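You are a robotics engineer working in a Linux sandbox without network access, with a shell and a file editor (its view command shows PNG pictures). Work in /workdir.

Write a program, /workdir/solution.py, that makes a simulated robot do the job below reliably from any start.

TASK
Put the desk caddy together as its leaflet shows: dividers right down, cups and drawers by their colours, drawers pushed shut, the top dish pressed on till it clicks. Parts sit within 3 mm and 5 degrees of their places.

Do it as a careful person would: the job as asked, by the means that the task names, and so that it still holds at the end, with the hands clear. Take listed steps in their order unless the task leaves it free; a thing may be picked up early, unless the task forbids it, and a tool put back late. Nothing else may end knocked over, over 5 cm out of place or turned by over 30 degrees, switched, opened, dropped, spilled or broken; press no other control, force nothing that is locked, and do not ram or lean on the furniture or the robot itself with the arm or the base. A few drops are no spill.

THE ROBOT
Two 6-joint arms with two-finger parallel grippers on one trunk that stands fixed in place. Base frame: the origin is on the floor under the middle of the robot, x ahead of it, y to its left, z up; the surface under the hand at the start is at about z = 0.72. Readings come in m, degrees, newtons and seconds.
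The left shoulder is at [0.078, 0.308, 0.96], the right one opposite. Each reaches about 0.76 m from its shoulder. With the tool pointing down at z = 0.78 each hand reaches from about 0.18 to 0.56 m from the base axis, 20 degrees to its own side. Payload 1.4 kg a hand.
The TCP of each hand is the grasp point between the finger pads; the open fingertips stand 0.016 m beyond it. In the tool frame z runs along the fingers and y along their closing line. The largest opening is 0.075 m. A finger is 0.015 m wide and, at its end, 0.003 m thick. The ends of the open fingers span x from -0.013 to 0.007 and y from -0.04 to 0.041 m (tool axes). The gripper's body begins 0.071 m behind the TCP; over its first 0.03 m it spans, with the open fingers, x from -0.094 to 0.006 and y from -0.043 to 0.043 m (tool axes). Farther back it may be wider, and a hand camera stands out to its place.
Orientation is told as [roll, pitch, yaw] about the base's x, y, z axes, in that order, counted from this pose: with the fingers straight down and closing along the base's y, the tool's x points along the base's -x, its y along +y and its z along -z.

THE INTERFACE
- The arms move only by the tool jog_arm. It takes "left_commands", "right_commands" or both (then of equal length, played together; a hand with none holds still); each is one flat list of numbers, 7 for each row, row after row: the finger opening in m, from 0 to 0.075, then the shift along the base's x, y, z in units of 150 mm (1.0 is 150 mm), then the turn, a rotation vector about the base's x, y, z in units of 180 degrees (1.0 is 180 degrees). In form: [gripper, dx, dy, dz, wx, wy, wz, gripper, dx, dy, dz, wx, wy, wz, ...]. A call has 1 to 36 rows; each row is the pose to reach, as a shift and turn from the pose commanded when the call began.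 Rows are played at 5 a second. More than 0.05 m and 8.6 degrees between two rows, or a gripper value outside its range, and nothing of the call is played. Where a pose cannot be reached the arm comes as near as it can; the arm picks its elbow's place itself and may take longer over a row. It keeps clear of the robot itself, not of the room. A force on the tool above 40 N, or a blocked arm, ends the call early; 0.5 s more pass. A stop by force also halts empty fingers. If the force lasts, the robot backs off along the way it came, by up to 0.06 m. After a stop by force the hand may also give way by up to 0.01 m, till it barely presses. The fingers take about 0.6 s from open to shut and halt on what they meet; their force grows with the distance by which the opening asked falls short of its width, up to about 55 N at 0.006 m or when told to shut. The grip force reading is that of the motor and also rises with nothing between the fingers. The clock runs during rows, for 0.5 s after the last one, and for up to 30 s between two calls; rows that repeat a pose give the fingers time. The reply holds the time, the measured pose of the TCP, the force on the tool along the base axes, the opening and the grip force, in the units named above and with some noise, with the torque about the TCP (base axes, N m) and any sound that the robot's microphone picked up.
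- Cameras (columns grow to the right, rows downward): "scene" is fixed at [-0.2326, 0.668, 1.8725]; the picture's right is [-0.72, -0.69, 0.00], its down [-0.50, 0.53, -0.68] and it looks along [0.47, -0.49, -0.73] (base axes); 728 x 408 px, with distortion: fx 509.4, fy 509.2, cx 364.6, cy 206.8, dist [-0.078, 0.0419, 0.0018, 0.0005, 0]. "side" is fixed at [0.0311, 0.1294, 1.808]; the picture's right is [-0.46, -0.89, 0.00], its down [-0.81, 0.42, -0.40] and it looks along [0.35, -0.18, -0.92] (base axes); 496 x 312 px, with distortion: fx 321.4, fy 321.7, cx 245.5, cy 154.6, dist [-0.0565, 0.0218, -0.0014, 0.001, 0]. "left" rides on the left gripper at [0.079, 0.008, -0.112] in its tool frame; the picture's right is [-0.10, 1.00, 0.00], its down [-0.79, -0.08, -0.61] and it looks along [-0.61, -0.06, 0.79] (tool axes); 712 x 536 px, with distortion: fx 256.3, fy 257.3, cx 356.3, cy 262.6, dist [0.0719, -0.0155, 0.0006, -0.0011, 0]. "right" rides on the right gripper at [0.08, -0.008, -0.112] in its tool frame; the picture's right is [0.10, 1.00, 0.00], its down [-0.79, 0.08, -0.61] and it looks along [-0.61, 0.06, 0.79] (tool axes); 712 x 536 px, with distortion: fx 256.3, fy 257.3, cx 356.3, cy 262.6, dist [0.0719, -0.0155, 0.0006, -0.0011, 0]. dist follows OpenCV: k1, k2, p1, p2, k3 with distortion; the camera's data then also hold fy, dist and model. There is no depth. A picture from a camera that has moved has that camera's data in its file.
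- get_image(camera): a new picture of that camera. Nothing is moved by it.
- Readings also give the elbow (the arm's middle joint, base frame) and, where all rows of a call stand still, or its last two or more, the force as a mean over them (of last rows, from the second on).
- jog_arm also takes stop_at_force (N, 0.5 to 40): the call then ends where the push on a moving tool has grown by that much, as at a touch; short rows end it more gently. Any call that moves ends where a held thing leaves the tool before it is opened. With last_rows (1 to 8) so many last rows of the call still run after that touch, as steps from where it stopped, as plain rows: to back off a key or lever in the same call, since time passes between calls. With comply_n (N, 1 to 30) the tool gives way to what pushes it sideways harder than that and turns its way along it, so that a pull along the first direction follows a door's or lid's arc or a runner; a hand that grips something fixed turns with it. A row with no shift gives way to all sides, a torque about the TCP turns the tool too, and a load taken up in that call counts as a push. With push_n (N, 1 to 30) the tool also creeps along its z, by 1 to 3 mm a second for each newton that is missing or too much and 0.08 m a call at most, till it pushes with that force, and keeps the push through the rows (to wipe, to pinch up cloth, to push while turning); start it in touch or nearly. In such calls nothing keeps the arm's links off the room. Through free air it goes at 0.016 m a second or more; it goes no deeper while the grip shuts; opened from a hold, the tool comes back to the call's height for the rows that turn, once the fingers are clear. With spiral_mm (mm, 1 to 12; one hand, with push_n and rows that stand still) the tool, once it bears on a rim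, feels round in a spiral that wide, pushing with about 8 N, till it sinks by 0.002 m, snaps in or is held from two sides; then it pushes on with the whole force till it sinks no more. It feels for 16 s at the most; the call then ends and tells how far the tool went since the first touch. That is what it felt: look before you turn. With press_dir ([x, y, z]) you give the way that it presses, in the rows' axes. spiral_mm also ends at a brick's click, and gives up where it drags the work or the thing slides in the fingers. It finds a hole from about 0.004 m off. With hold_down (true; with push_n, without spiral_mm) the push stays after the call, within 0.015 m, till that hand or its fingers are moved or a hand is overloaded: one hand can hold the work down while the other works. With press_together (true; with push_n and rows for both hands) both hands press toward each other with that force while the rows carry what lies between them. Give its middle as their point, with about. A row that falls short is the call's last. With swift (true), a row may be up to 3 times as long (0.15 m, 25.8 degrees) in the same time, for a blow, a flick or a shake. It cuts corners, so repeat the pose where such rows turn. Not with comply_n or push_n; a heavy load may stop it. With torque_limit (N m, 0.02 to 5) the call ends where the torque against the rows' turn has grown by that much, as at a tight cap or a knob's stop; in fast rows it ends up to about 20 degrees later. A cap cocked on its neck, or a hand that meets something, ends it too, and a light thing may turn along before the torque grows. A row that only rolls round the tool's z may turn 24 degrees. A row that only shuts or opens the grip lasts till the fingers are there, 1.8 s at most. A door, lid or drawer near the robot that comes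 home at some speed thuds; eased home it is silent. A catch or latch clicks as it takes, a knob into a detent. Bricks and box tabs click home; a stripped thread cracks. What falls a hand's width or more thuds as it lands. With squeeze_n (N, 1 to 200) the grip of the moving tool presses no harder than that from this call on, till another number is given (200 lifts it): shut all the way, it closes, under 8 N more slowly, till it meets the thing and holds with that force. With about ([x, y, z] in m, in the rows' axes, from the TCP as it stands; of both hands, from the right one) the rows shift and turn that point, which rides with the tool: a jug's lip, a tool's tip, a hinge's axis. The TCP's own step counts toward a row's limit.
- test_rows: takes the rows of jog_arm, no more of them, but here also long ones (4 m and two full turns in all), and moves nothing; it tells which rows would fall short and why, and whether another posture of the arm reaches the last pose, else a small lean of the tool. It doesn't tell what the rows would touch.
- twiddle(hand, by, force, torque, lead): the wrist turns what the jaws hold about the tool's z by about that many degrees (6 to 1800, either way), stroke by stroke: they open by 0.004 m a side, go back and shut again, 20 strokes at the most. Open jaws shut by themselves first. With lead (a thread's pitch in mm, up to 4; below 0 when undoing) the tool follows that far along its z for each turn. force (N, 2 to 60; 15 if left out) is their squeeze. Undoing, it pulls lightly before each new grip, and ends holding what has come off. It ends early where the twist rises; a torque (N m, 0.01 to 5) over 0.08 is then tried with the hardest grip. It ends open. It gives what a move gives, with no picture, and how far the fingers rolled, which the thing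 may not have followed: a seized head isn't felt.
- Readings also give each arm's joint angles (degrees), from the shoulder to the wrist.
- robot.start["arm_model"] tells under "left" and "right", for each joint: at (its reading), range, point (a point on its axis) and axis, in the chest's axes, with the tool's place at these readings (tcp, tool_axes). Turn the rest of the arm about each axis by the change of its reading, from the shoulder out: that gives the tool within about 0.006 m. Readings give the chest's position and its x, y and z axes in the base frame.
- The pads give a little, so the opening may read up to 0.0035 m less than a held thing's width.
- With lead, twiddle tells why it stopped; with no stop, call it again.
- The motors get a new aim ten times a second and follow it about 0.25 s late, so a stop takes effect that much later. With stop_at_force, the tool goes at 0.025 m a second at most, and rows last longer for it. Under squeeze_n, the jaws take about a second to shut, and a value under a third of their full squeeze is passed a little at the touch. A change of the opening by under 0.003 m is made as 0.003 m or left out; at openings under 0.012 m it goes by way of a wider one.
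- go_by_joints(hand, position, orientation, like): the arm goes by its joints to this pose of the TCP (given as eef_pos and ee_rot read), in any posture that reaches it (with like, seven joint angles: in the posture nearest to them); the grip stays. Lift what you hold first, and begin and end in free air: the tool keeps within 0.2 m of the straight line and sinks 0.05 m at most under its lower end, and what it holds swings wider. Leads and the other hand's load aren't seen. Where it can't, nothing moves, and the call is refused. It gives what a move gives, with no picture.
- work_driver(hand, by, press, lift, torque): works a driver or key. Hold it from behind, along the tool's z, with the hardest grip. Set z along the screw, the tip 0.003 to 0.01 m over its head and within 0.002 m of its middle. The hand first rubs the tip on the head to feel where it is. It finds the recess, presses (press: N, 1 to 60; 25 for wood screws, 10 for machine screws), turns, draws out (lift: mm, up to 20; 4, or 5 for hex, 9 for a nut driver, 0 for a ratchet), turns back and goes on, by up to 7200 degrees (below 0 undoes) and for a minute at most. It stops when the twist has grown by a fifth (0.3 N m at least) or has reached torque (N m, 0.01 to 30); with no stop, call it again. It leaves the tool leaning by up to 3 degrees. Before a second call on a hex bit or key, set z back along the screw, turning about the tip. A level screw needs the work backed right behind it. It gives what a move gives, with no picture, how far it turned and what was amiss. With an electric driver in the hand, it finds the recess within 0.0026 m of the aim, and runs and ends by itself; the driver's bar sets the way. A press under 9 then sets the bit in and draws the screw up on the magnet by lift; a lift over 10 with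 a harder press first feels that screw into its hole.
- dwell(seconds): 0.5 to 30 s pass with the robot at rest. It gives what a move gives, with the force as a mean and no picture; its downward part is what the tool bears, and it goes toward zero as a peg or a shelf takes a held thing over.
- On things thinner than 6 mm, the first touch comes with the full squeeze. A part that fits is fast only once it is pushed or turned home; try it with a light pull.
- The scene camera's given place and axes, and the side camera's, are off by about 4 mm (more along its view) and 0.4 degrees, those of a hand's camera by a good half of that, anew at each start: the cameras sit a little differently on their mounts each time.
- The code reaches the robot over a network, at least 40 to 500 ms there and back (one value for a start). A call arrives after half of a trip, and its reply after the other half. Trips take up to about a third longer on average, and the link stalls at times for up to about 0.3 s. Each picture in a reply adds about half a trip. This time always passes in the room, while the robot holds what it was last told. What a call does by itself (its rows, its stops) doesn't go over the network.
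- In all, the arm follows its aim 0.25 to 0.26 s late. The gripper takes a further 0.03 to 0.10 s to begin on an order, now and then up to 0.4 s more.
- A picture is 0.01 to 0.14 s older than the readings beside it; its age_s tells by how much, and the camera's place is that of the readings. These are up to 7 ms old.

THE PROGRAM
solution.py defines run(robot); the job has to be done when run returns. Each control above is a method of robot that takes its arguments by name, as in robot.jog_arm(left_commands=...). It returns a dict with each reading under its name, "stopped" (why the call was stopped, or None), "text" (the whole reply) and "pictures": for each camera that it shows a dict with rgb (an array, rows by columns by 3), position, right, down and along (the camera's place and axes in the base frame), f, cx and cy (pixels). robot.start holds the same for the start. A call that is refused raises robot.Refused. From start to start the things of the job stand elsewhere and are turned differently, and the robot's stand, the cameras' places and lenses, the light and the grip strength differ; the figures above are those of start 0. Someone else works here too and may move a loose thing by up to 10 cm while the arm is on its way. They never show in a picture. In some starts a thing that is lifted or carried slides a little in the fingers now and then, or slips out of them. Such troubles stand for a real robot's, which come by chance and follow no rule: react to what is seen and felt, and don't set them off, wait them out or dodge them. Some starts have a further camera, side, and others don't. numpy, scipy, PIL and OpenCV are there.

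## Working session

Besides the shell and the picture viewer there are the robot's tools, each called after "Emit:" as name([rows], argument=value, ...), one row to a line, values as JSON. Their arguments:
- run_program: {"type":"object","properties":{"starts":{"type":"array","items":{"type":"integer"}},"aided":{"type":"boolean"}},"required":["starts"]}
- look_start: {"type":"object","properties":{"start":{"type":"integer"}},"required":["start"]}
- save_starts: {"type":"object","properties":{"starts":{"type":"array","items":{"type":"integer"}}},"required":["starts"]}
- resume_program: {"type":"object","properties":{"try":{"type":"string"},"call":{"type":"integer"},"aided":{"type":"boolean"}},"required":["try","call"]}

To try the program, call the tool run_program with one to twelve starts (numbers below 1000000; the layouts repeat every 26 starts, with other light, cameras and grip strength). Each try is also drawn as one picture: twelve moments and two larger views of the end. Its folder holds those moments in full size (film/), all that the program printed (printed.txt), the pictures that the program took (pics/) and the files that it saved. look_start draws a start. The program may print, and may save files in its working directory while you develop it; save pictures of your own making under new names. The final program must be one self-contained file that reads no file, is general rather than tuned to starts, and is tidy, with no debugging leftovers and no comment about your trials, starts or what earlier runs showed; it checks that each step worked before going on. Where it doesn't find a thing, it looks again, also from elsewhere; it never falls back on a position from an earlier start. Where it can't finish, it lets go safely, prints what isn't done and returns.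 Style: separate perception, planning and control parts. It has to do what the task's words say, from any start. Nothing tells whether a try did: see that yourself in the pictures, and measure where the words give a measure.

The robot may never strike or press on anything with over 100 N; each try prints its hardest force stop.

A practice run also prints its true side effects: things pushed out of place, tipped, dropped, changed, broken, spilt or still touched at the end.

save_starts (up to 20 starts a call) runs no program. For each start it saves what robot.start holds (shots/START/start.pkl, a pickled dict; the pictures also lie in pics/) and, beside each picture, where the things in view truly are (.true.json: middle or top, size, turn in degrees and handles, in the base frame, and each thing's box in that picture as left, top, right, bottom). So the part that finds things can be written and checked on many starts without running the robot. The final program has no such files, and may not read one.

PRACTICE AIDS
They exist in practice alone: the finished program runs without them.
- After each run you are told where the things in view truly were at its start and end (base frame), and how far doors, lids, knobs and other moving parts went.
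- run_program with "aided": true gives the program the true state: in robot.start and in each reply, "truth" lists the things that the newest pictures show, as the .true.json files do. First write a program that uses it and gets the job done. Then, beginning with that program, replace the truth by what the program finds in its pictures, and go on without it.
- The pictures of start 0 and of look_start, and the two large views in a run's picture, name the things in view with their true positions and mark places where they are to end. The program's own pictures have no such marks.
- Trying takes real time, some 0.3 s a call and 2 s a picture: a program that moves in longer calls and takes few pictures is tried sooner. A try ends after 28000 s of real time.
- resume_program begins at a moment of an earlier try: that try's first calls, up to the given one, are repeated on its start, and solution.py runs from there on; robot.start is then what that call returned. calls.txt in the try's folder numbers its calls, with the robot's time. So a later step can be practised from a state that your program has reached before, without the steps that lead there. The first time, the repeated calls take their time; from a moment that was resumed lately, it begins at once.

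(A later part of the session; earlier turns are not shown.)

```bash
cd /workdir; cat src/3_perception.py
```

```text
# ======================================================================== perception
# Things are found by their colour and then measured by fitting their model's edges to the pictures.

RANDOM = np.random.default_rng(0)
MOSTLY_HUE = np.eye(3) - 0.87 / 3


def doubt(shift, turn):
    """Standard deviations (mm, degrees) for a thing that may have moved in every way."""
    return np.r_[np.broadcast_to(shift, 3), np.radians(np.broadcast_to(turn, 3))] + 1e-5


def flat_doubt(shift, turn):
    """Standard deviations for a thing that stands on something level."""
    return doubt((shift, shift, 0), (0, 0, turn))


def camera_pose(picture):
    axes = np.array([picture['right'], picture['down'], picture['along']], float).T
    return frame(Rotation.from_matrix(axes).as_matrix(), np.array(picture['position']) * 1000)


class View:
    """A picture, the camera that took it, and the things that may stand in it."""

    def __init__(self, picture, owner, things):
        self.owner, self.things = owner, things
        self.image = cv2.GaussianBlur(picture['rgb'].astype(np.float32), (0, 0), 0.7)
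        self.size = np.array(self.image.shape[1::-1])
        self.focal = np.array([picture['f'], picture.get('fy', picture['f'])])
        self.centre = np.array([picture['cx'], picture['cy']]) - 0.5
        self.distortion = picture.get('dist', np.zeros(5))

    def project(self, points):
        local = apply(inv(self.owner.camera), points)
        x, y = np.moveaxis(local[..., :2] / np.maximum(local[..., 2:], 1.0), -1, 0).clip(-2, 2)
        k1, k2, p1, p2, k3 = self.distortion
        r2 = np.minimum(x * x + y * y, 4)
        gain = 1 + r2 * (k1 + r2 * (k2 + r2 * k3))
        bent = np.stack([x * gain + 2 * p1 * x * y + p2 * (r2 + 2 * x * x),
                         y * gain + 2 * p2 * x * y + p1 * (r2 + 2 * y * y)], -1)
        return np.where(local[..., 2:] > 15, self.centre + self.focal * bent, -1e4)

    def inside(self, pixels, margin=0):
        return ((pixels >= margin) & (pixels <= self.size - 1 - margin)).all(-1)

    def trace(self, rays):
        """For each ray from the camera: the depth, the thing met (-1 the desk, -2 unknown) and its normal."""
        origin = self.owner.camera[:3, 3]
        depth = (DESK - 0.5 - origin[2]) / np.minimum(rays[:, 2], -1e-6)
        ahead = origin[0] + depth * rays[:, 0]
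        met, normals = np.where((ahead > 250) & (ahead < 740), -1, -2), np.tile([0.0, 0, 1], (len(rays), 1))
        for k, thing in enumerate(self.things):
            pose = thing.pose
            reach, normal = thing.shape.cast(apply(inv(pose), origin), rays @ pose[:3, :3])
            nearer = reach < depth
            depth[nearer], met[nearer], normals[nearer] = reach[nearer], k, normal[nearer] @ pose[:3, :3].T
        return depth, met, normals

    def likeness(self, colour):
        """How well each pixel fits a colour, taking the grey desk and gripper as the reference."""
        grid = np.mgrid[-1.1:1.1:40j, -0.9:0.9:30j].reshape(2, -1).T
        rays = unit(np.c_[grid, np.ones(len(grid))]) @ self.owner.camera[:3, :3].T
        met = self.trace(rays)[1]
        pixels = self.project(self.owner.camera[:3, 3] + 100 * rays)
        grey = np.array([t.name == 'hand' for t in self.things] + [False, True])[met] & self.inside(pixels)
        reference = np.median(self.image[tuple(pixels[grey].astype(int).T[::-1])], axis=0)
        error = np.log((cv2.GaussianBlur(self.image, (0, 0), 1.0) + 2) / (reference + 2) / colour)
        hue = np.log(colour) - np.log(colour).mean()
        bright = error.mean(2)
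        along = error @ unit(hue)
        aside = error @ np.cross(unit(hue), unit(np.ones(3)))
        return np.exp(-0.5 * ((bright / 0.55) ** 2 + (along / (0.05 + 0.4 * norm(hue))) ** 2
                              + (aside / (0.05 + 0.15 * norm(hue))) ** 2))


class Outline:
    """The edges of some things that a view should show, and the contrast expected across each."""

    def __init__(self, view, things, gap=3.0):
        self.view, self.things = view, things
        origin = view.owner.camera[:3, 3]
        points = np.vstack([apply(t.pose, t.shape.points) for t in things])
        ways = np.vstack([t.shape.ways @ t.pose[:3, :3].T for t in things])
        ranks = np.concatenate([t.shape.ranks for t in things])
        whose = np.repeat(np.arange(len(things)), [len(t.shape.ranks) for t in things])
        pixels = view.project(points)
        along = view.project(points + ways) - pixels
        stride = 2 ** np.ceil(np.log2(np.maximum(gap / (Shape.SPACING * norm(along, axis=1) + 0.05), 1)))
        keep = np.flatnonzero(view.inside(pixels, 5) & (ranks % stride == 0))
        keep = keep[view.trace(unit(points[keep] - origin))[0] > norm(points[keep] - origin, axis=1) - 0.4]
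        points, ways, pixels, whose = points[keep], ways[keep], pixels[keep], whose[keep]
        across = unit(along[keep])[:, ::-1] * [-1, 1]
        slopes = np.stack([((view.project(points + 0.1 * e) - pixels) * across).sum(1) * 10 for e in np.eye(3)], 1)
        aside = unit(np.cross(ways, points - origin))
        aside *= 0.6 / ((slopes * aside).sum(1, keepdims=True) + 1e-9)
        contrast, worth = self._expect(np.array([view.things.index(t) for t in things])[whose], unit(points - origin),
                                       view.trace(unit(points - aside - origin)),
                                       view.trace(unit(points + aside - origin)))
        keep = worth > 0
        self.points, self.pixels, self.across, self.whose = points[keep], pixels[keep], across[keep], whose[keep]
        self.slopes, self.contrast, self.worth = slopes[keep], contrast[keep], worth[keep]

    def __len__(self):
        return len(self.points)

    def _expect(self, own, rays, before, after):
        """The step in log colour across each edge (zero where its sign is unknown) and how much the edge counts."""
        things = self.view.things
        colours = np.log([t.colour for t in things] + [DESK_COLOUR] * 2)
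        hands = np.array([t.name == 'hand' for t in things] + [False] * 2)
        (depth_a, met_a, normal_a), (depth_b, met_b, normal_b) = before, after
        jump = np.abs(depth_b - depth_a) > 5
        front = np.where(jump, np.sign(depth_a - depth_b), 0)
        shading = 0.25 * (normal_b - normal_a)[:, 2] + 0.15 * front * np.where(front > 0, normal_b.T, normal_a.T)[2]
        contrast = colours[met_b] - colours[met_a] + shading[:, None]
        strong = norm(contrast, axis=1)
        grazing = (met_a == own) & ((normal_a * rays).sum(1) > -0.2) | (met_b == own) & ((normal_b * rays).sum(1) > -0.2)
        unsure = (met_a == -2) | (met_b == -2) | (strong < 0.2) | (grazing & (met_a == met_b))
        worth = np.where(unsure | grazing, 0.35, np.clip(0.4 + 0.6 * strong, 0, 1))
        rounded = (met_a == met_b) & ~jump & ((normal_a * normal_b).sum(1) > 0.5)
        worth[((met_a != own) & (met_b != own)) | hands[met_a] | hands[met_b] | rounded] = 0
        return np.where(unsure[:, None], 0, contrast), worth

    def jacobian(self, nodes):
        """How far each edge moves across itself, in pixels, as each node is nudged in its own axes."""
        blocks = []
        for node in nodes:
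            sign = np.array([[int(t.moves_with(node)) - int(node is self.view.owner)] for t in self.things])
            pose, slopes = node.pose, self.slopes * sign[self.whose]
            blocks += [slopes @ pose[:3, :3], np.cross(self.points - pose[:3, 3], slopes) @ pose[:3, :3]]
        return np.hstack(blocks)

    def find_steps(self, centres, reach, most):
        """The places (pixels across each edge) and strengths of the fitting colour steps in the picture."""
        places = centres[:, None] + np.arange(-reach - 1, reach + 1.01, 0.5)
        pixels = self.pixels[:, None] + places[..., None] * self.across[:, None]
        along = (self.across[:, ::-1] * [1.5, -1.5])[:, None]
        profile = sum(cv2.remap(self.view.image, (pixels + k * along).astype(np.float32), None, cv2.INTER_CUBIC,
                                borderMode=cv2.BORDER_REPLICATE) for k in (-1, 0, 1)) / 3
        slope = profile[:, 2:] - profile[:, :-2]
        steep = norm(slope, axis=2)
        before, here, after = steep[:, :-2], steep[:, 1:-1], steep[:, 2:]
        places = places[:, 2:-2] + 0.25 * (before - after) / np.minimum(before - 2 * here + after, -1e-6)
        relative = slope[:, 1:-1] / (np.maximum(profile[:, 2:-2], 0) + 12)
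        height = norm(relative, axis=2)
        expected = norm(self.contrast, axis=1, keepdims=True)
        agree = (unit(relative @ MOSTLY_HUE) * unit(self.contrast @ MOSTLY_HUE)[:, None]).sum(2)
        agree = np.where(expected > 0, agree.clip(0), 1)
        strength = agree * height ** 2 / (height ** 2 + (0.025 + 0.04 * expected) ** 2)
        strength *= (here >= before) & (here > after) & self.view.inside(pixels[:, 2:-2], 2)
        best = np.argsort(-strength, axis=1)[:, :most]
        return np.take_along_axis(places, best, 1), np.take_along_axis(strength, best, 1)


def attract(places, strengths, offsets, width):
    """For edges lying at these offsets: how sure each is to be on a step, and how far off that step is."""
    gaps = places - offsets[..., None]
    likeness = strengths * np.exp(-0.5 * (gaps / width) ** 2)
    total = likeness.sum(-1)
    return total / (total + 0.25), (likeness * gaps).sum(-1) / (total + 1e-9), likeness.max(-1)


def best_offsets(worth, centres, basis, places, strengths):
    """Searches the shifts centres + basis @ z, z about normal, for the one that puts most edges on steps."""
    some = np.arange(len(worth))[::max(1, len(worth) // 130)]
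    centres_all, basis_all = centres, basis
    centres, basis, places, strengths = centres[some], basis[some], places[some], strengths[some]
    worth = worth[some] / worth[some].sum()

    def merit(z, width):
        return attract(places, strengths, centres + z @ basis.T, width)[2] @ worth - 0.004 * (z * z).sum(1)

    spread = np.sqrt((basis ** 2).sum(1).mean())
    width = np.clip(0.3 * spread, 1.2, 6)
    z = RANDOM.normal(size=(int(np.clip(200 * spread, 100, 2000)), basis.shape[1])) * 1.3
    z[0] = 0
    z = z[np.r_[0, np.argsort(-merit(z, width))[:30]]]
    for width in np.geomspace(width, 0.9, 12):
        sure, gaps, _ = attract(places, strengths, centres + z @ basis.T, width)
        weighted = (sure * worth * 40 / width ** 2)[..., None] * basis
        pull = (weighted * gaps[..., None]).sum(1) - z
        z += np.linalg.solve(weighted.transpose(0, 2, 1) @ basis + np.eye(basis.shape[1]), pull[..., None])[..., 0]
    return centres_all + basis_all @ z[merit(z, 1.0).argmax()]


def match(outlines, centres, basis=None):
    """Matches outlines to their pictures, within the shifts of a basis if there is one.

    Gives, for each edge, how sure the match is, its offset in pixels and how well it fits."""
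    reach = 3 if basis is None else int(np.clip(3 * np.percentile(norm(basis, axis=1), 80) + 3, 4, 45))
    pieces = np.split(centres, np.cumsum([len(o) for o in outlines]))
    places, strengths = map(np.vstack, zip(*(o.find_steps(c, reach, 3 + reach // 6) for o, c in zip(outlines, pieces))))
    if basis is not None:
        centres = best_offsets(np.concatenate([o.worth for o in outlines]), centres, basis, places, strengths)
    sure, gaps, likeness = attract(places, strengths, centres, 1.0)
    return sure, centres + gaps, likeness


@dataclass
class Fit:
    """For each thing, the share of its edges that were found and how many were looked for."""
    support: dict
    amount: dict
    information: np.ndarray

    def saw(self, thing, least=0.4):
        return self.support.get(thing, 0) >= least

    def overall(self, things):
        amounts = [self.amount.get(t, 0) for t in things]
        return np.dot(amounts, [self.support.get(t, 0) for t in things]) / (sum(amounts) + 20)


def fit_edges(stages, doubts, rounds=4):
    """Corrects the poses of doubtful things and hands so that the things' edges lie on the pictures' edges.

    A stage is some things and the views they are matched in, within the doubt that earlier stages have left."""
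    nodes = list(doubts)
    sigma = np.concatenate([doubts[n] for n in nodes])
    prior, moved = np.diag(1 / sigma ** 2), np.zeros(len(sigma))
    for round_number in range(rounds):
        searching = round_number < rounds - 2
        normal, pull = prior.copy(), -prior @ moved
        found, amount = Counter(), Counter()
        for things, views in stages:
            outlines = [o for o in (Outline(v, things, 5.0 if searching else 3.0) for v in views) if o.worth.sum() > 5]
            if not outlines:
                continue
            jacobian = np.vstack([o.jacobian(nodes) for o in outlines])
            centres, basis = np.zeros(len(jacobian)), None
            if searching:
                room = np.linalg.cholesky(inv(prior + 0.05 * (normal - prior)))
                u, s, _ = np.linalg.svd(jacobian @ room, full_matrices=False)
                basis = (u * s)[:, :9]
                if round_number:
                    basis *= min(1.0, 3.0 / np.sqrt((basis ** 2).sum(1).mean() + 1e-9))
                else:
                    centres = jacobian @ np.linalg.solve(normal, pull)
            sure, offsets, likeness = match(outlines, centres, basis)
            for outline, (k, thing) in itertools.product(outlines, enumerate(things)):
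                worth = np.concatenate([o.worth * (o.whose == k) * (o is outline) for o in outlines])
                found[thing] += likeness @ worth
                amount[thing] += worth.sum()
                if likeness @ worth > 0.3 * worth.sum() + 0.5:
                    weights = sure * worth / (0.25 + sure @ worth / 120)
                    normal += jacobian.T @ (weights[:, None] * jacobian)
                    pull += jacobian.T @ (weights * offsets)
        step = np.linalg.solve(normal, pull)
        moved += step
        for node, nudge in zip(nodes, step.reshape(-1, 6)):
            node.local = node.local @ twist(nudge)
    return Fit({t: found[t] / (amount[t] + 2) for t in found}, amount, normal)


def colour_guesses(view, group, rest, reach, turn, count):
    """The best places, by colour alone, for a group whose first thing rests like `rest`, within a reach and a turn."""
    probes = []
    for thing in group:
        shape = thing.shape
        points = shape.points[RANDOM.integers(len(shape.points), size=30 + 90 // len(group))] - shape.middle
        half = (shape.high - shape.low) / 2
        inner = points * RANDOM.uniform(0.2, 0.8, (len(points), 1)) ** 0.33
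        outer = points * (1 + (5 + 0.06 * half.max()) / half)
        pose = rest @ inv(group[0].pose) @ thing.pose
        probes.append((cv2.GaussianBlur(view.likeness(thing.colour), (0, 0), 2.0),
                       apply(pose, shape.middle + np.array([inner, outer])) - rest[:3, 3]))
    size = (group[0].shape.high - group[0].shape.low).max()
    steps = np.arange(-reach, reach + 1, 3 + size / 60)
    shifts = np.array([(x, y, 0) for x in steps for y in steps]) + rest[:3, 3]
    yaws = np.arange(-turn, turn + 1, np.clip(1200 / size, 4, 10))
    scores = np.zeros((len(yaws), len(shifts)))
    for (i, yaw), (likeness, points) in itertools.product(enumerate(yaws), probes):
        pixels = view.project(shifts[:, None, None] + apply(at(yaw=yaw), points))
        column, row = np.moveaxis(pixels.round().clip(0, view.size - 1).astype(int), -1, 0)
        seen = view.inside(pixels)
        means = (likeness[row, column] * seen).sum(2) / (seen.sum(2) + 0.3 * points.shape[1])
        scores[i] += means[:, 0] - 0.8 * means[:, 1]
    guesses = []
    for _ in range(count):
        i, j = np.unravel_index(scores.argmax(), scores.shape)
        guesses.append(frame(at(yaw=yaws[i])[:3, :3] @ rest[:3, :3], shifts[j]))
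        scores[np.ix_(np.abs(yaws - yaws[i]) < 11, norm(shifts - shifts[j], axis=1) < 8 + size / 20)] = -9
    return guesses


def search(view, group, rests, reach, turn, doubts, count=4):
    """Looks widely for the first thing of a group, and leaves it at the best place if it was found."""
    thing = group[0]
    before = {node: node.local for node in [thing, *doubts]}
    best, best_score = before, 0.38
    thing.put(at(z=-1000), thing.parent)
    for guess in [g for rest in rests for g in colour_guesses(view, group, rest, reach, turn, count)]:
        thing.put(guess, thing.parent)
        upright = np.abs(guess[2, :3])
        score = fit_edges([(group, [view])], {thing: doubt(7 * (1 - upright), 5 * upright), **doubts}, 5).overall(group)
        if score > best_score:
            best, best_score = {node: node.local for node in before}, score
        for node, local in before.items():
            node.local = local
    for node, local in best.items():
        node.local = local
    return best is not before


@dataclass
class Sighting:
    """Where a hand's camera stood relative to a thing, at some joint readings."""
    arm: object
    joints: np.ndarray
    thing: Thing
    camera: np.ndarray
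    whitener: np.ndarray


def calibrate(arms, sightings):
    """Finds each arm's joint zero errors and camera mount, and the places of the sighted things."""
    things = list(dict.fromkeys(s.thing for s in sightings))
    spread = np.r_[np.radians([0.8, 1.3, 1.5, 2.0, 2.0, 2.5]), doubt((1.5, 1.5, 3.0), 0.25)]

    def unpack(x):
        errors = x[:12 * len(arms)].reshape(-1, 12) * spread
        places = x[12 * len(arms):].reshape(-1, 3)
        return ({arm: (e[:6], arm.told_mount @ twist(e[6:])) for arm, e in zip(arms, errors)},
                {t: at(px, py, DESK, yaw=yaw) for t, (px, py, yaw) in zip(things, places)})

    def residuals(x):
        models, places = unpack(x)
        out = [x[:12 * len(arms)]]
        for s in sightings:
            offsets, mount = models[s.arm]
            miss = s.whitener @ untwist(mount @ inv(places[s.thing] @ s.camera) @ s.arm.forward(s.joints + offsets))
            out.append(miss / (1 + miss @ miss / 25) ** 0.25)
        return np.concatenate(out)

    start = np.concatenate([np.zeros(12 * len(arms))] + [[*t.pose[:2, 3], yaw_of(t.pose)] for t in things])
    models, places = unpack(least_squares(residuals, start, x_scale='jac', max_nfev=25).x)
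    for arm, (offsets, mount) in models.items():
        arm.offsets, arm.mount, arm.local = offsets, mount, np.eye(4)
    for thing, pose in places.items():
        thing.local = pose


class Scene:
    """What the robot knows of the things on the desk, and its ways to learn more."""

    def __init__(self, kit, arms):
        self.kit, self.arms = kit, arms
        self.known, self.sightings = [], []

    def view(self, arm):
        return View(arm.picture(), arm, self.known + [t for a in self.arms for t in (*a.fingers, a.palm)])

    def group(self, base):
        """A tray with what is still packed on it, or the body."""
        return [base] + [p for p in self.kit.parts if p.parent is base and base is not self.kit.body]

    def discover(self, arm, base, x, y):
        """Searches a picture for the body or a tray in a wide region round (x, y)."""
        group = self.group(base)
        self.known += [t for t in [base] + self.kit.parts if t.moves_with(base) and t not in self.known]
        found = search(self.view(arm), group, [at(x, y, DESK, yaw=-90)], 150, 48, {arm: doubt(5, 2)})
        dev_say('  discover', base.name, found, dev_pose(base.pose))  #dev
        return found

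    def seek(self, arm, part, x, y):
        """Searches a picture for a loose part in a wide region round (x, y)."""
        found = search(self.view(arm), [part], [at(x, y, DESK + FLOOR)], 140, 180, {arm: doubt(2, 0.5)})
        if found:
            part.put(part.pose, None)
        dev_say('  seek', part.name, found, dev_pose(part.pose))  #dev
        return found

    def sight(self, arm, base):
        """Takes a picture of the body or a tray to calibrate the arm by."""
        view, group = self.view(arm), self.group(base)
        fit = [fit_edges([(group, [view])], {arm: doubt(8, turn)}) for turn in (3, 1.5)][-1]
        dev_fit('sight', [view], fit)  #dev
        if fit.overall(group) < 0.45:
            return False
        whitener = np.linalg.cholesky(inv(inv(fit.information) + np.diag(doubt(0.9, 0.2) ** 2))).T
        self.sightings.append(Sighting(arm, arm.joints, base, inv(base.pose) @ arm.camera, whitener))
        calibrate(self.arms, self.sightings)
        return True

    def forget(self, base):
        """Ties the sightings so far to the place where a thing stood, as it may have been moved since."""
        former = Thing(base.name, base.shape, base.colour, local=base.pose)
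        for sighting in self.sightings:
            if sighting.thing is base:
                sighting.thing = former

    def look(self, arms, base, part=None, part_doubt=None, base_doubt=flat_doubt(3, 1.5)):
        """Measures the hands, the body or a tray, and a part against each other."""
        views = [self.view(arm) for arm in arms]
        doubts = {base: base_doubt, **{arm: doubt(2.5, 0.5) for arm in arms}}
        stages = [([t for t in self.group(base) if t is not part], [view]) for view in views]
        if part is not None:
            doubts[part] = part_doubt
            stages.append(([part], views))
        before = {node: node.local for node in doubts}
        dev_before(views, stages, doubts)  #dev
        fit = fit_edges(stages, doubts)
        dev_fit('look', views, fit, part)  #dev
        if not fit.saw(part or base, 0.25):
            for node, local in before.items():
                node.local = local
        return fit
```

```bash
cd /workdir; cat src/4_control.py; cat dev/hooks.py dev/build.py dev/rp.py
```

```text
# ======================================================================== arm control

UPPER_ARM, FOREARM, WRIST_LINK = 264.0, (245.0, 0.0, 60.0), 74.0
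FOREARM_LENGTH, FOREARM_BEND = norm(FOREARM), np.arctan2(FOREARM[2], FOREARM[0])
TOOL = np.array([44.0, 0.0, 166.2])
JOINT_LIMITS = np.radians([[-140, -88, -76, -88, -88, -118], [140, 118, 85, 88, 88, 118]])
FRICTION_LAG = np.radians([0.18, 0.62, 0.35, 0.26, 0.30, 0.20])
FRICTION_BUILD = np.radians(0.15)
STIFFNESS = np.array([80.0, 80.0, 80.0, 10.0, 10.0, 10.0]) * 1000
FULLY_OPEN = 75.0


class Setback(Exception):
    """A step went otherwise than planned."""


def spin(axis, angle):
    return Rotation.from_rotvec(np.eye(3)[axis] * angle).as_matrix()


class Arm:
    """One arm. Its poses are true ones: the readings, corrected by the calibration and the last picture."""

    def __init__(self, robot, side):
        self.robot, self.side = robot, side
        self.sign = 1 if side == 'left' else -1
        self.shoulder = np.array([60.0, 300.0 * self.sign, 960.0])
        self.offsets, self.local = np.zeros(6), np.eye(4)
        self.fingers = [Thing('hand', Shape([finger_corners(s)], False), COLOURS['black'], self) for s in (-1, 1)]
        self.palm = Thing('hand', Shape([box(-97, 12, -66, 66, -170, -58)], False), COLOURS['black'], self)
        self.aim = self._read(robot.start)
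        self.mount = self.told_mount = inv(self.aim) @ camera_pose(robot.start['pictures'][side])
        self.asked_opening, self.heard, self.lost = min(self.opening, FULLY_OPEN), '', False

    # ---- kinematics

    def forward(self, q):
        swing = spin(2, q[0])
        link = swing @ spin(1, q[1] + q[2] + q[3])
        axes = link @ spin(2, q[4]) @ spin(0, q[5]) @ spin(1, np.pi / 2)
        reach = [20, 0, 0] + spin(1, q[1]) @ [0, 0, UPPER_ARM] + spin(1, q[1] + q[2]) @ FOREARM
        return frame(axes, self.shoulder + swing @ reach + link @ [WRIST_LINK, 0, 0] + axes @ TOOL)

    def inverse(self, pose):
        """The joint angles for a pose; for one that is too far away the elbow bends backward, past its limit."""
        wrist = pose[:3, 3] - pose[:3, :3] @ TOOL - self.shoulder
        swing = np.arctan2(wrist[1], wrist[0])
        axes = spin(2, -swing) @ pose[:3, :3] @ spin(1, -np.pi / 2)
        pitch = np.arctan2(-axes[2, 0], axes[0, 0])
        out, up = norm(wrist[:2]) - 20 - WRIST_LINK * np.cos(pitch), wrist[2] + WRIST_LINK * np.sin(pitch)
        cosine = (out ** 2 + up ** 2 - UPPER_ARM ** 2 - FOREARM_LENGTH ** 2) / (2 * UPPER_ARM * FOREARM_LENGTH)
        bend = np.arccos(max(cosine, -1)) if cosine <= 1 else 1 - cosine
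        upper = np.arctan2(out, up) - np.arctan2(FOREARM_LENGTH * np.sin(bend),
                                                 UPPER_ARM + FOREARM_LENGTH * np.cos(bend))
        elbow = bend - np.pi / 2 + FOREARM_BEND
        return np.array([swing, upper, elbow, pitch - upper - elbow, np.arcsin(np.clip(axes[1, 0], -1, 1)),
                         np.arctan2(-axes[1, 2], axes[1, 1])])

    @property
    def pose(self):
        key = (self.joints + self.offsets).tobytes()
        if key != self._known[0]:
            self._known = key, self.forward(self.joints + self.offsets)
        return self._known[1] @ self.local

    _known = (None, None)

    @property
    def camera(self):
        return self.pose @ self.mount

    def joints_for(self, pose):
        return self.inverse(pose @ inv(self.local)) - self.offsets

    def ease(self, pose):
        """How many degrees a pose leaves to the nearest joint limit; below zero if the arm cannot take it."""
        q = self.joints_for(pose)
        spare = np.minimum(q - JOINT_LIMITS[0], JOINT_LIMITS[1] - q) - np.radians([0, 0, 6, 0, 0, 0])
        spare[2] = min(spare[2], spare[2] + self.offsets[2])
        for tool in (pose, self.forward(q)):
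            x, _, z = (tool @ self.mount)[:3, 3]
            spare = np.r_[spare, np.radians(max(x - 194, z - 950))]
        return np.degrees(spare.min())

    def yielding(self, pose, force):
        """The joint shifts that make the soft arm exert a force (N) at the TCP."""
        q = self.joints_for(pose)
        levers = np.array([self.forward(q + 1e-4 * e)[:3, 3] - self.forward(q)[:3, 3] for e in np.eye(6)]) / 1e-4
        return levers @ force / STIFFNESS

    # ---- calls to the robot

    def _read(self, reply):
        told = at(*np.array(reply[self.side + '_eef_pos']) * 1000, *reply[self.side + '_ee_rot']) @ FINGERS_DOWN
        self.joints, self.opening = self.inverse(told), reply[self.side + '_opening'] * 1000
        for finger, side in zip(self.fingers, (-1, 1)):
            finger.local = at(y=side * self.opening / 2)
        return told

    def picture(self):
        picture = self.robot.get_image(camera=self.side)['pictures'][self.side]
        self.joints = self.inverse(camera_pose(picture) @ inv(self.told_mount))
        return picture

    def _play(self, joint_rows, **options):
        """Sends rows of joint aims, cut so that none is too long."""
        poses, last = [], self.aim
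        for q in joint_rows:
            poses += line(last, self.forward(q), 48, 8.3)
            last = poses[-1]
        for first in range(0, len(poses), 36):
            rows = []
            for pose in poses[first:first + 36]:
                turn = Rotation.from_matrix(pose[:3, :3] @ self.aim[:3, :3].T).as_rotvec()
                rows += [self.asked_opening / 1000, *(pose - self.aim)[:3, 3] / 150, *turn / np.pi]
            reply = self.robot.jog_arm(**{self.side + '_commands': [float(v) for v in rows]}, **options)
            self.aim, told = pose, self._read(reply)
            self.heard += reply['text']
            dev_reply(self, reply)  #dev
            if reply['stopped'] or 'as far as the arm can' in reply['text']:
                self.aim = told
                self.lost |= 'left the' in str(reply['stopped'])
                raise Setback(f"the {self.side} arm stopped: {reply['stopped'] or 'out of reach'}")

    def jump(self, pose):
        """Goes to a pose high over the desk by the robot's own joint move, which also sets the aim anew."""
        self.local = np.eye(4)
        aim = self.forward(self.joints_for(pose))
        angles = Rotation.from_matrix((aim @ FINGERS_DOWN)[:3, :3]).as_euler('xyz', degrees=True)
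        self._read(self.robot.go_by_joints(hand=self.side, position=(aim[:3, 3] / 1000).tolist(),
                                           orientation=angles.tolist()))
        self.aim = aim

    # ---- motions

    def _follow(self, joint_rows):
        """Follows a path with the aims ahead of it by as much as each joint's friction holds it back."""
        lead, rows = self.inverse(self.aim) - self.joints, []
        for last, q in zip([self.joints, *joint_rows], joint_rows):
            lead = np.clip(lead + FRICTION_LAG * (q - last) / FRICTION_BUILD, -FRICTION_LAG, FRICTION_LAG)
            rows.append(q + lead)
        self._play(rows)

    def go(self, *poses, pace=25.0):
        """Moves through free air by way of some poses; the pace is in mm a row."""
        rows, last = [], self.joints
        for pose in poses:
            if self.ease(pose) < -5:
                raise Setback(f'the {self.side} arm cannot reach a pose')
            q = self.joints_for(pose)
            distance, angle = apart(self.forward(last), self.forward(q))
            count = int(max(distance / pace, angle / pace * 4, 1)) + 1
            rows += list(np.linspace(last, q, count + 1)[1:])
            last = q
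        self._follow(rows + rows[-1:])

    def glide(self, *poses, pace=3.0):
        """Moves along straight lines, slowing down at the end."""
        path = [self.pose]
        for pose in poses:
            path += line(path[-1], pose, pace, pace / 2)
        rows = [self.joints_for(p) for p in path]
        self._follow(rows[1:-1] + [rows[-1] + (rows[-2] - rows[-1]) * rest for rest in (0.5, 0.2, 0)])

    def settle(self, pose, tolerance=0.7, probe=((0, 0, 0),)):
        """Brings some points of the tool frame to within a tolerance of where a pose puts them."""
        for _ in range(6):
            dev_settle(self, pose, probe, _)  #dev
            if norm(apply(self.pose, probe) - apply(pose, probe), axis=1).max() < tolerance:
                return
            self.glide(pose, pace=2)

    def press(self, pose, force):
        """Builds up a force against something that the tool touches at a pose, and keeps it."""
        push, q = self.yielding(pose, force), self.joints_for(pose)
        self._follow(np.linspace(q, q + push, 4 + int(norm(force) / 3))[1:])

    def relax(self):
        """Brings the aim back to where the tool is."""
        self._play(np.linspace(self.inverse(self.aim), self.joints, 4)[1:])

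    def grip(self, opening, squeeze=None):
        self.asked_opening, self.lost = float(np.clip(opening, 0, FULLY_OPEN)), False
        self._play([self.inverse(self.aim)] * 4, **({'squeeze_n': squeeze} if squeeze else {}))



# ---------------------------------------------------------------- development hooks
import pickle, time, traceback, copy
np.set_printoptions(precision=1, suppress=True, linewidth=220)
DEV = dict(truth={}, calls=0, t=0, log=open('dev.txt', 'w'), looks=[], job=None)
TN = {'caddy body': 'body', 'caddy dividers tray': 'dividers tray', 'caddy drawers tray': 'drawers tray', 'blue pen cup': 'blue cup', 'pink clip cup': 'pink cup', 'red caddy drawer': 'red drawer', 'yellow caddy drawer': 'yellow drawer', 'green caddy drawer': 'green drawer', 'caddy top dish': 'top dish'}
class DevRobot:
    def __init__(s, r): s.r = r; s.start = r.start; s.Refused = r.Refused
    def __getattr__(s, n):
        def call(**k):
            DEV['calls'] += 1; rep = getattr(s.r, n)(**k); DEV['t'] = rep.get('t', DEV['t'])
            if rep.get('truth'):
                got = {}
                for t in rep['truth']: got.setdefault(TN.get(t['name'], t['name']), []).append(t)
                DEV['truth'].update(got)
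            if n == 'get_image': rep['pictures'][k['camera']]['call'] = DEV['calls']; DEV['pic_' + k['camera']] = {a: b for a, b in rep['pictures'][k['camera']].items() if a != 'rgb'}
            return rep
        return call
def dev_say(*a):
    print(f"[{DEV['calls']} {DEV['t']:.0f}s]", *[f'{v:.1f}' if isinstance(v, float) else v for v in a], file=DEV['log'], flush=True)
def dev_pose(M): return np.r_[M[:3, 3], Rotation.from_matrix(M[:3, :3]).as_euler('xyz', degrees=True)]
def dev_reply(arm, r):
    ex = [l for l in r['text'].split('\n') if l.strip() and not l.startswith(('left_', 'right_', 'chest', 't:', 'left joints', 'right joints', 'truth'))]
    if ex or r['stopped']: dev_say('   REPLY', r['stopped'], [e[:200] for e in ex], r[arm.side + '_ft_force'], arm.opening)
def dev_settle(arm, pose, probe, k):
    DEV['log'].write(f"{'' if k else '    settle'} {norm(apply(arm.pose, probe) - apply(pose, probe), axis=1).max():.1f}")
def dev_truth(job, part):
    b = DEV['truth'].get('body'); ts = DEV['truth'].get('sloped cross divider' if 'cross' in part.name else part.name)
    if not b or not ts: return ''
    B = at(*np.array(b[0]['centre'][:2]) * 1e3, DESK, yaw=b[0]['yaw']); S = inv(B @ job.kit.seats[part.name])
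    d, t = min(((apply(S, np.array(t['centre']) * 1e3) - part.shape.middle, t) for t in ts), key=lambda p: norm(p[0]))
    return f"true {d} yaw {t['yaw'] - b[0]['yaw']:.0f} tilt {t.get('tilt')}"
def dev_state():
    job = DEV['job']; k = job.kit; things = [k.body, k.dividers_tray, k.drawers_tray] + k.parts
    return dict(things={t.name: (getattr(t.parent, 'name', None) or getattr(t.parent, 'side', None), t.local) for t in things},
                arms={s: {f: copy.copy(getattr(a, f)) for f in ('joints', 'offsets', 'mount', 'told_mount', 'local', 'opening', 'aim', 'asked_opening')} for s, a in job.arms.items()}, known=[t.name for t in job.scene.known], home=job.home)
def dev_name(n): return getattr(n, 'name', None) or n.side
def dev_before(views, stages, doubts):
    DEV['before'] = dict(state=dev_state(), stages=[([t.name for t in g], [v.owner.side for v in vs]) for g, vs in stages], doubts={dev_name(n): d for n, d in doubts.items()})
def dev_fit(kind, views, fit, part=None):
    job = DEV['job']; DEV['looks'].append(dict(kind=kind, call=DEV['calls'], pics={v.owner.side: DEV['pic_' + v.owner.side] for v in views}, after=dev_state(), before=DEV.pop('before', None), truth=dict(DEV['truth']), support={t.name: s for t, s in fit.support.items()}))
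    msg = ' '.join(f'{t.name[:7]}={s:.2f}/{fit.amount[t]:.0f}' for t, s in fit.support.items() if kind == 'sight' and t.parent is None or kind != 'sight' and (t is part or t.parent is None))
    if part is not None:
        was = DEV['looks'][-1]['before']['state']['things']; mv = dev_pose(inv(was[part.name][1]) @ part.local); mb = dev_pose(inv(was['body'][1]) @ job.body.local)[[0, 1, 5]]; msg += f" moved {mv}" * int(abs(mv).max() > .8) + f" body {mb}" * int(abs(mb).max() > .8)
        if part.parent and part.parent not in job.trays.values(): msg += f' | {dev_pose(inv(job.seat(part)) @ part.pose)} {dev_truth(job, part)}'
    dev_say(' ', kind, msg)
def run(robot):
    t0 = time.process_time()
    try:
        DEV['job'] = job = Assembler(DevRobot(robot)); job.assemble()
    except Exception:
        dev_say('CRASH', traceback.format_exc()); print('CRASH', traceback.format_exc()[-600:])
    dev_say('END cpu', time.process_time() - t0); pickle.dump(DEV['looks'], open('looks.pkl', 'wb'))
import glob,sys
s=''.join(open(f).read() for f in sorted(glob.glob('/workdir/src/[1-9]_*.py')))
if 'final' in sys.argv: s=''.join(l for l in s.splitlines(True) if not l.rstrip().endswith('#dev'))
else: s+=open('/workdir/dev/hooks.py').read()
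compile(s,'solution.py','exec'); open('/workdir/solution.py','w').write(s); print(len(s.splitlines()),'lines')
"""replay of looks"""
exec(open('/workdir/dev/off.py').read())
import json,os,copy
from PIL import Image
def dev_pose(M): return np.r_[M[:3, 3], Rotation.from_matrix(M[:3, :3]).as_euler('xyz', degrees=True)]
def dev_say(*a): pass
def dev_fit(*a,**k): pass
def dev_before(*a,**k): pass
def dev_reply(*a,**k): pass
class Run:
    def __init__(s,name):
        s.dir=sorted(glob.glob(f'/workdir/runs/{name}*'))[0]; s.looks=pickle.load(open(s.dir+'/looks.pkl','rb'))
        s.files=[f for f in sorted(glob.glob(s.dir+'/pics/*.json'),key=lambda f:int(os.path.basename(f).split('_')[0])) if not os.path.basename(f).startswith('000') and 'true' not in f]
        s.pos=np.array([np.r_[j['position'],j['along'],j['age_s']] for j in (json.load(open(f)) for f in s.files)])
        s.kit=Kit(); s.things={t.name:t for t in [s.kit.body,s.kit.dividers_tray,s.kit.drawers_tray]+s.kit.parts}
        class R: pass
        r=R(); r.start={'pictures':{}}
        for h in('left','right'):
            r.start.update({h+'_eef_pos':[.3,.3 if h=='left' else -.3,1],h+'_ee_rot':[0,0,0],h+'_opening':.075}); r.start['pictures'][h]=json.load(open(s.dir+f'/pics/000_{h}.json'))
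        s.arms={h:Arm(r,h) for h in('right','left')}; s.scene=Scene(s.kit,list(s.arms.values()))
    def at(s,call):
        return next(l for l in s.looks if l['call']>=call)
    def restore(s,st):
        for n,(p,l) in st['things'].items():
            s.things[n].parent=s.things.get(p) or s.arms.get(p); s.things[n].local=l.copy()
        for h,d in st['arms'].items():
            a=s.arms[h]
            for k,v in d.items(): setattr(a,k,copy.copy(v))
            for f,side in zip(a.fingers,(-1,1)): f.local=at(y=side*a.opening/2)
        s.scene.known=[s.things[n] for n in st['known']]
    def rgb(s,p):
        i=norm(s.pos-np.r_[p['position'],p['along'],p['age_s']],axis=1).argmin(); return np.array(Image.open(s.files[i][:-5]+'.png').convert('RGB'))
    def views(s,l,when='after'):
        s.restore(l['after'] if when=='after' else l['before']['state']); out=[]
        for h,p in l['pics'].items():
            p=dict(p,rgb=s.rgb(p)); v=View(p,s.arms[h],s.scene.known+[t for a in s.arms.values() for t in(*a.fingers,a.palm)]); v.rgb=p['rgb']; out.append(v)
        return out
    def node(s,n): return s.things.get(n) or s.arms[n]
    def refit(s,l,**k):
        vs=s.views(l,'before'); b=l['before']
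        return vs,fit_edges([([s.things[n] for n in g],[v for v in vs if v.owner.side in hs]) for g,hs in b['stages']],{s.node(n):d for n,d in b['doubts'].items()},**k)
    def show(s,vs,names,focus=None,sc=3,size=(640,520),raw=False):
        out=[]
        for v in vs:
            im=draw(v,v.rgb,[] if raw else [s.things[n] for n in names],sc); t=s.things[focus or names[-1]]
            c=(v.size-1-v.project(apply(t.pose,t.shape.middle)))*sc; x=int(np.clip(c[0]-size[0]/2,0,im.shape[1]-size[0])); y=int(np.clip(c[1]-size[1]/2,0,im.shape[0]-size[1]))
            out.append(im[y:y+size[1],x:x+size[0]])
        return out
```

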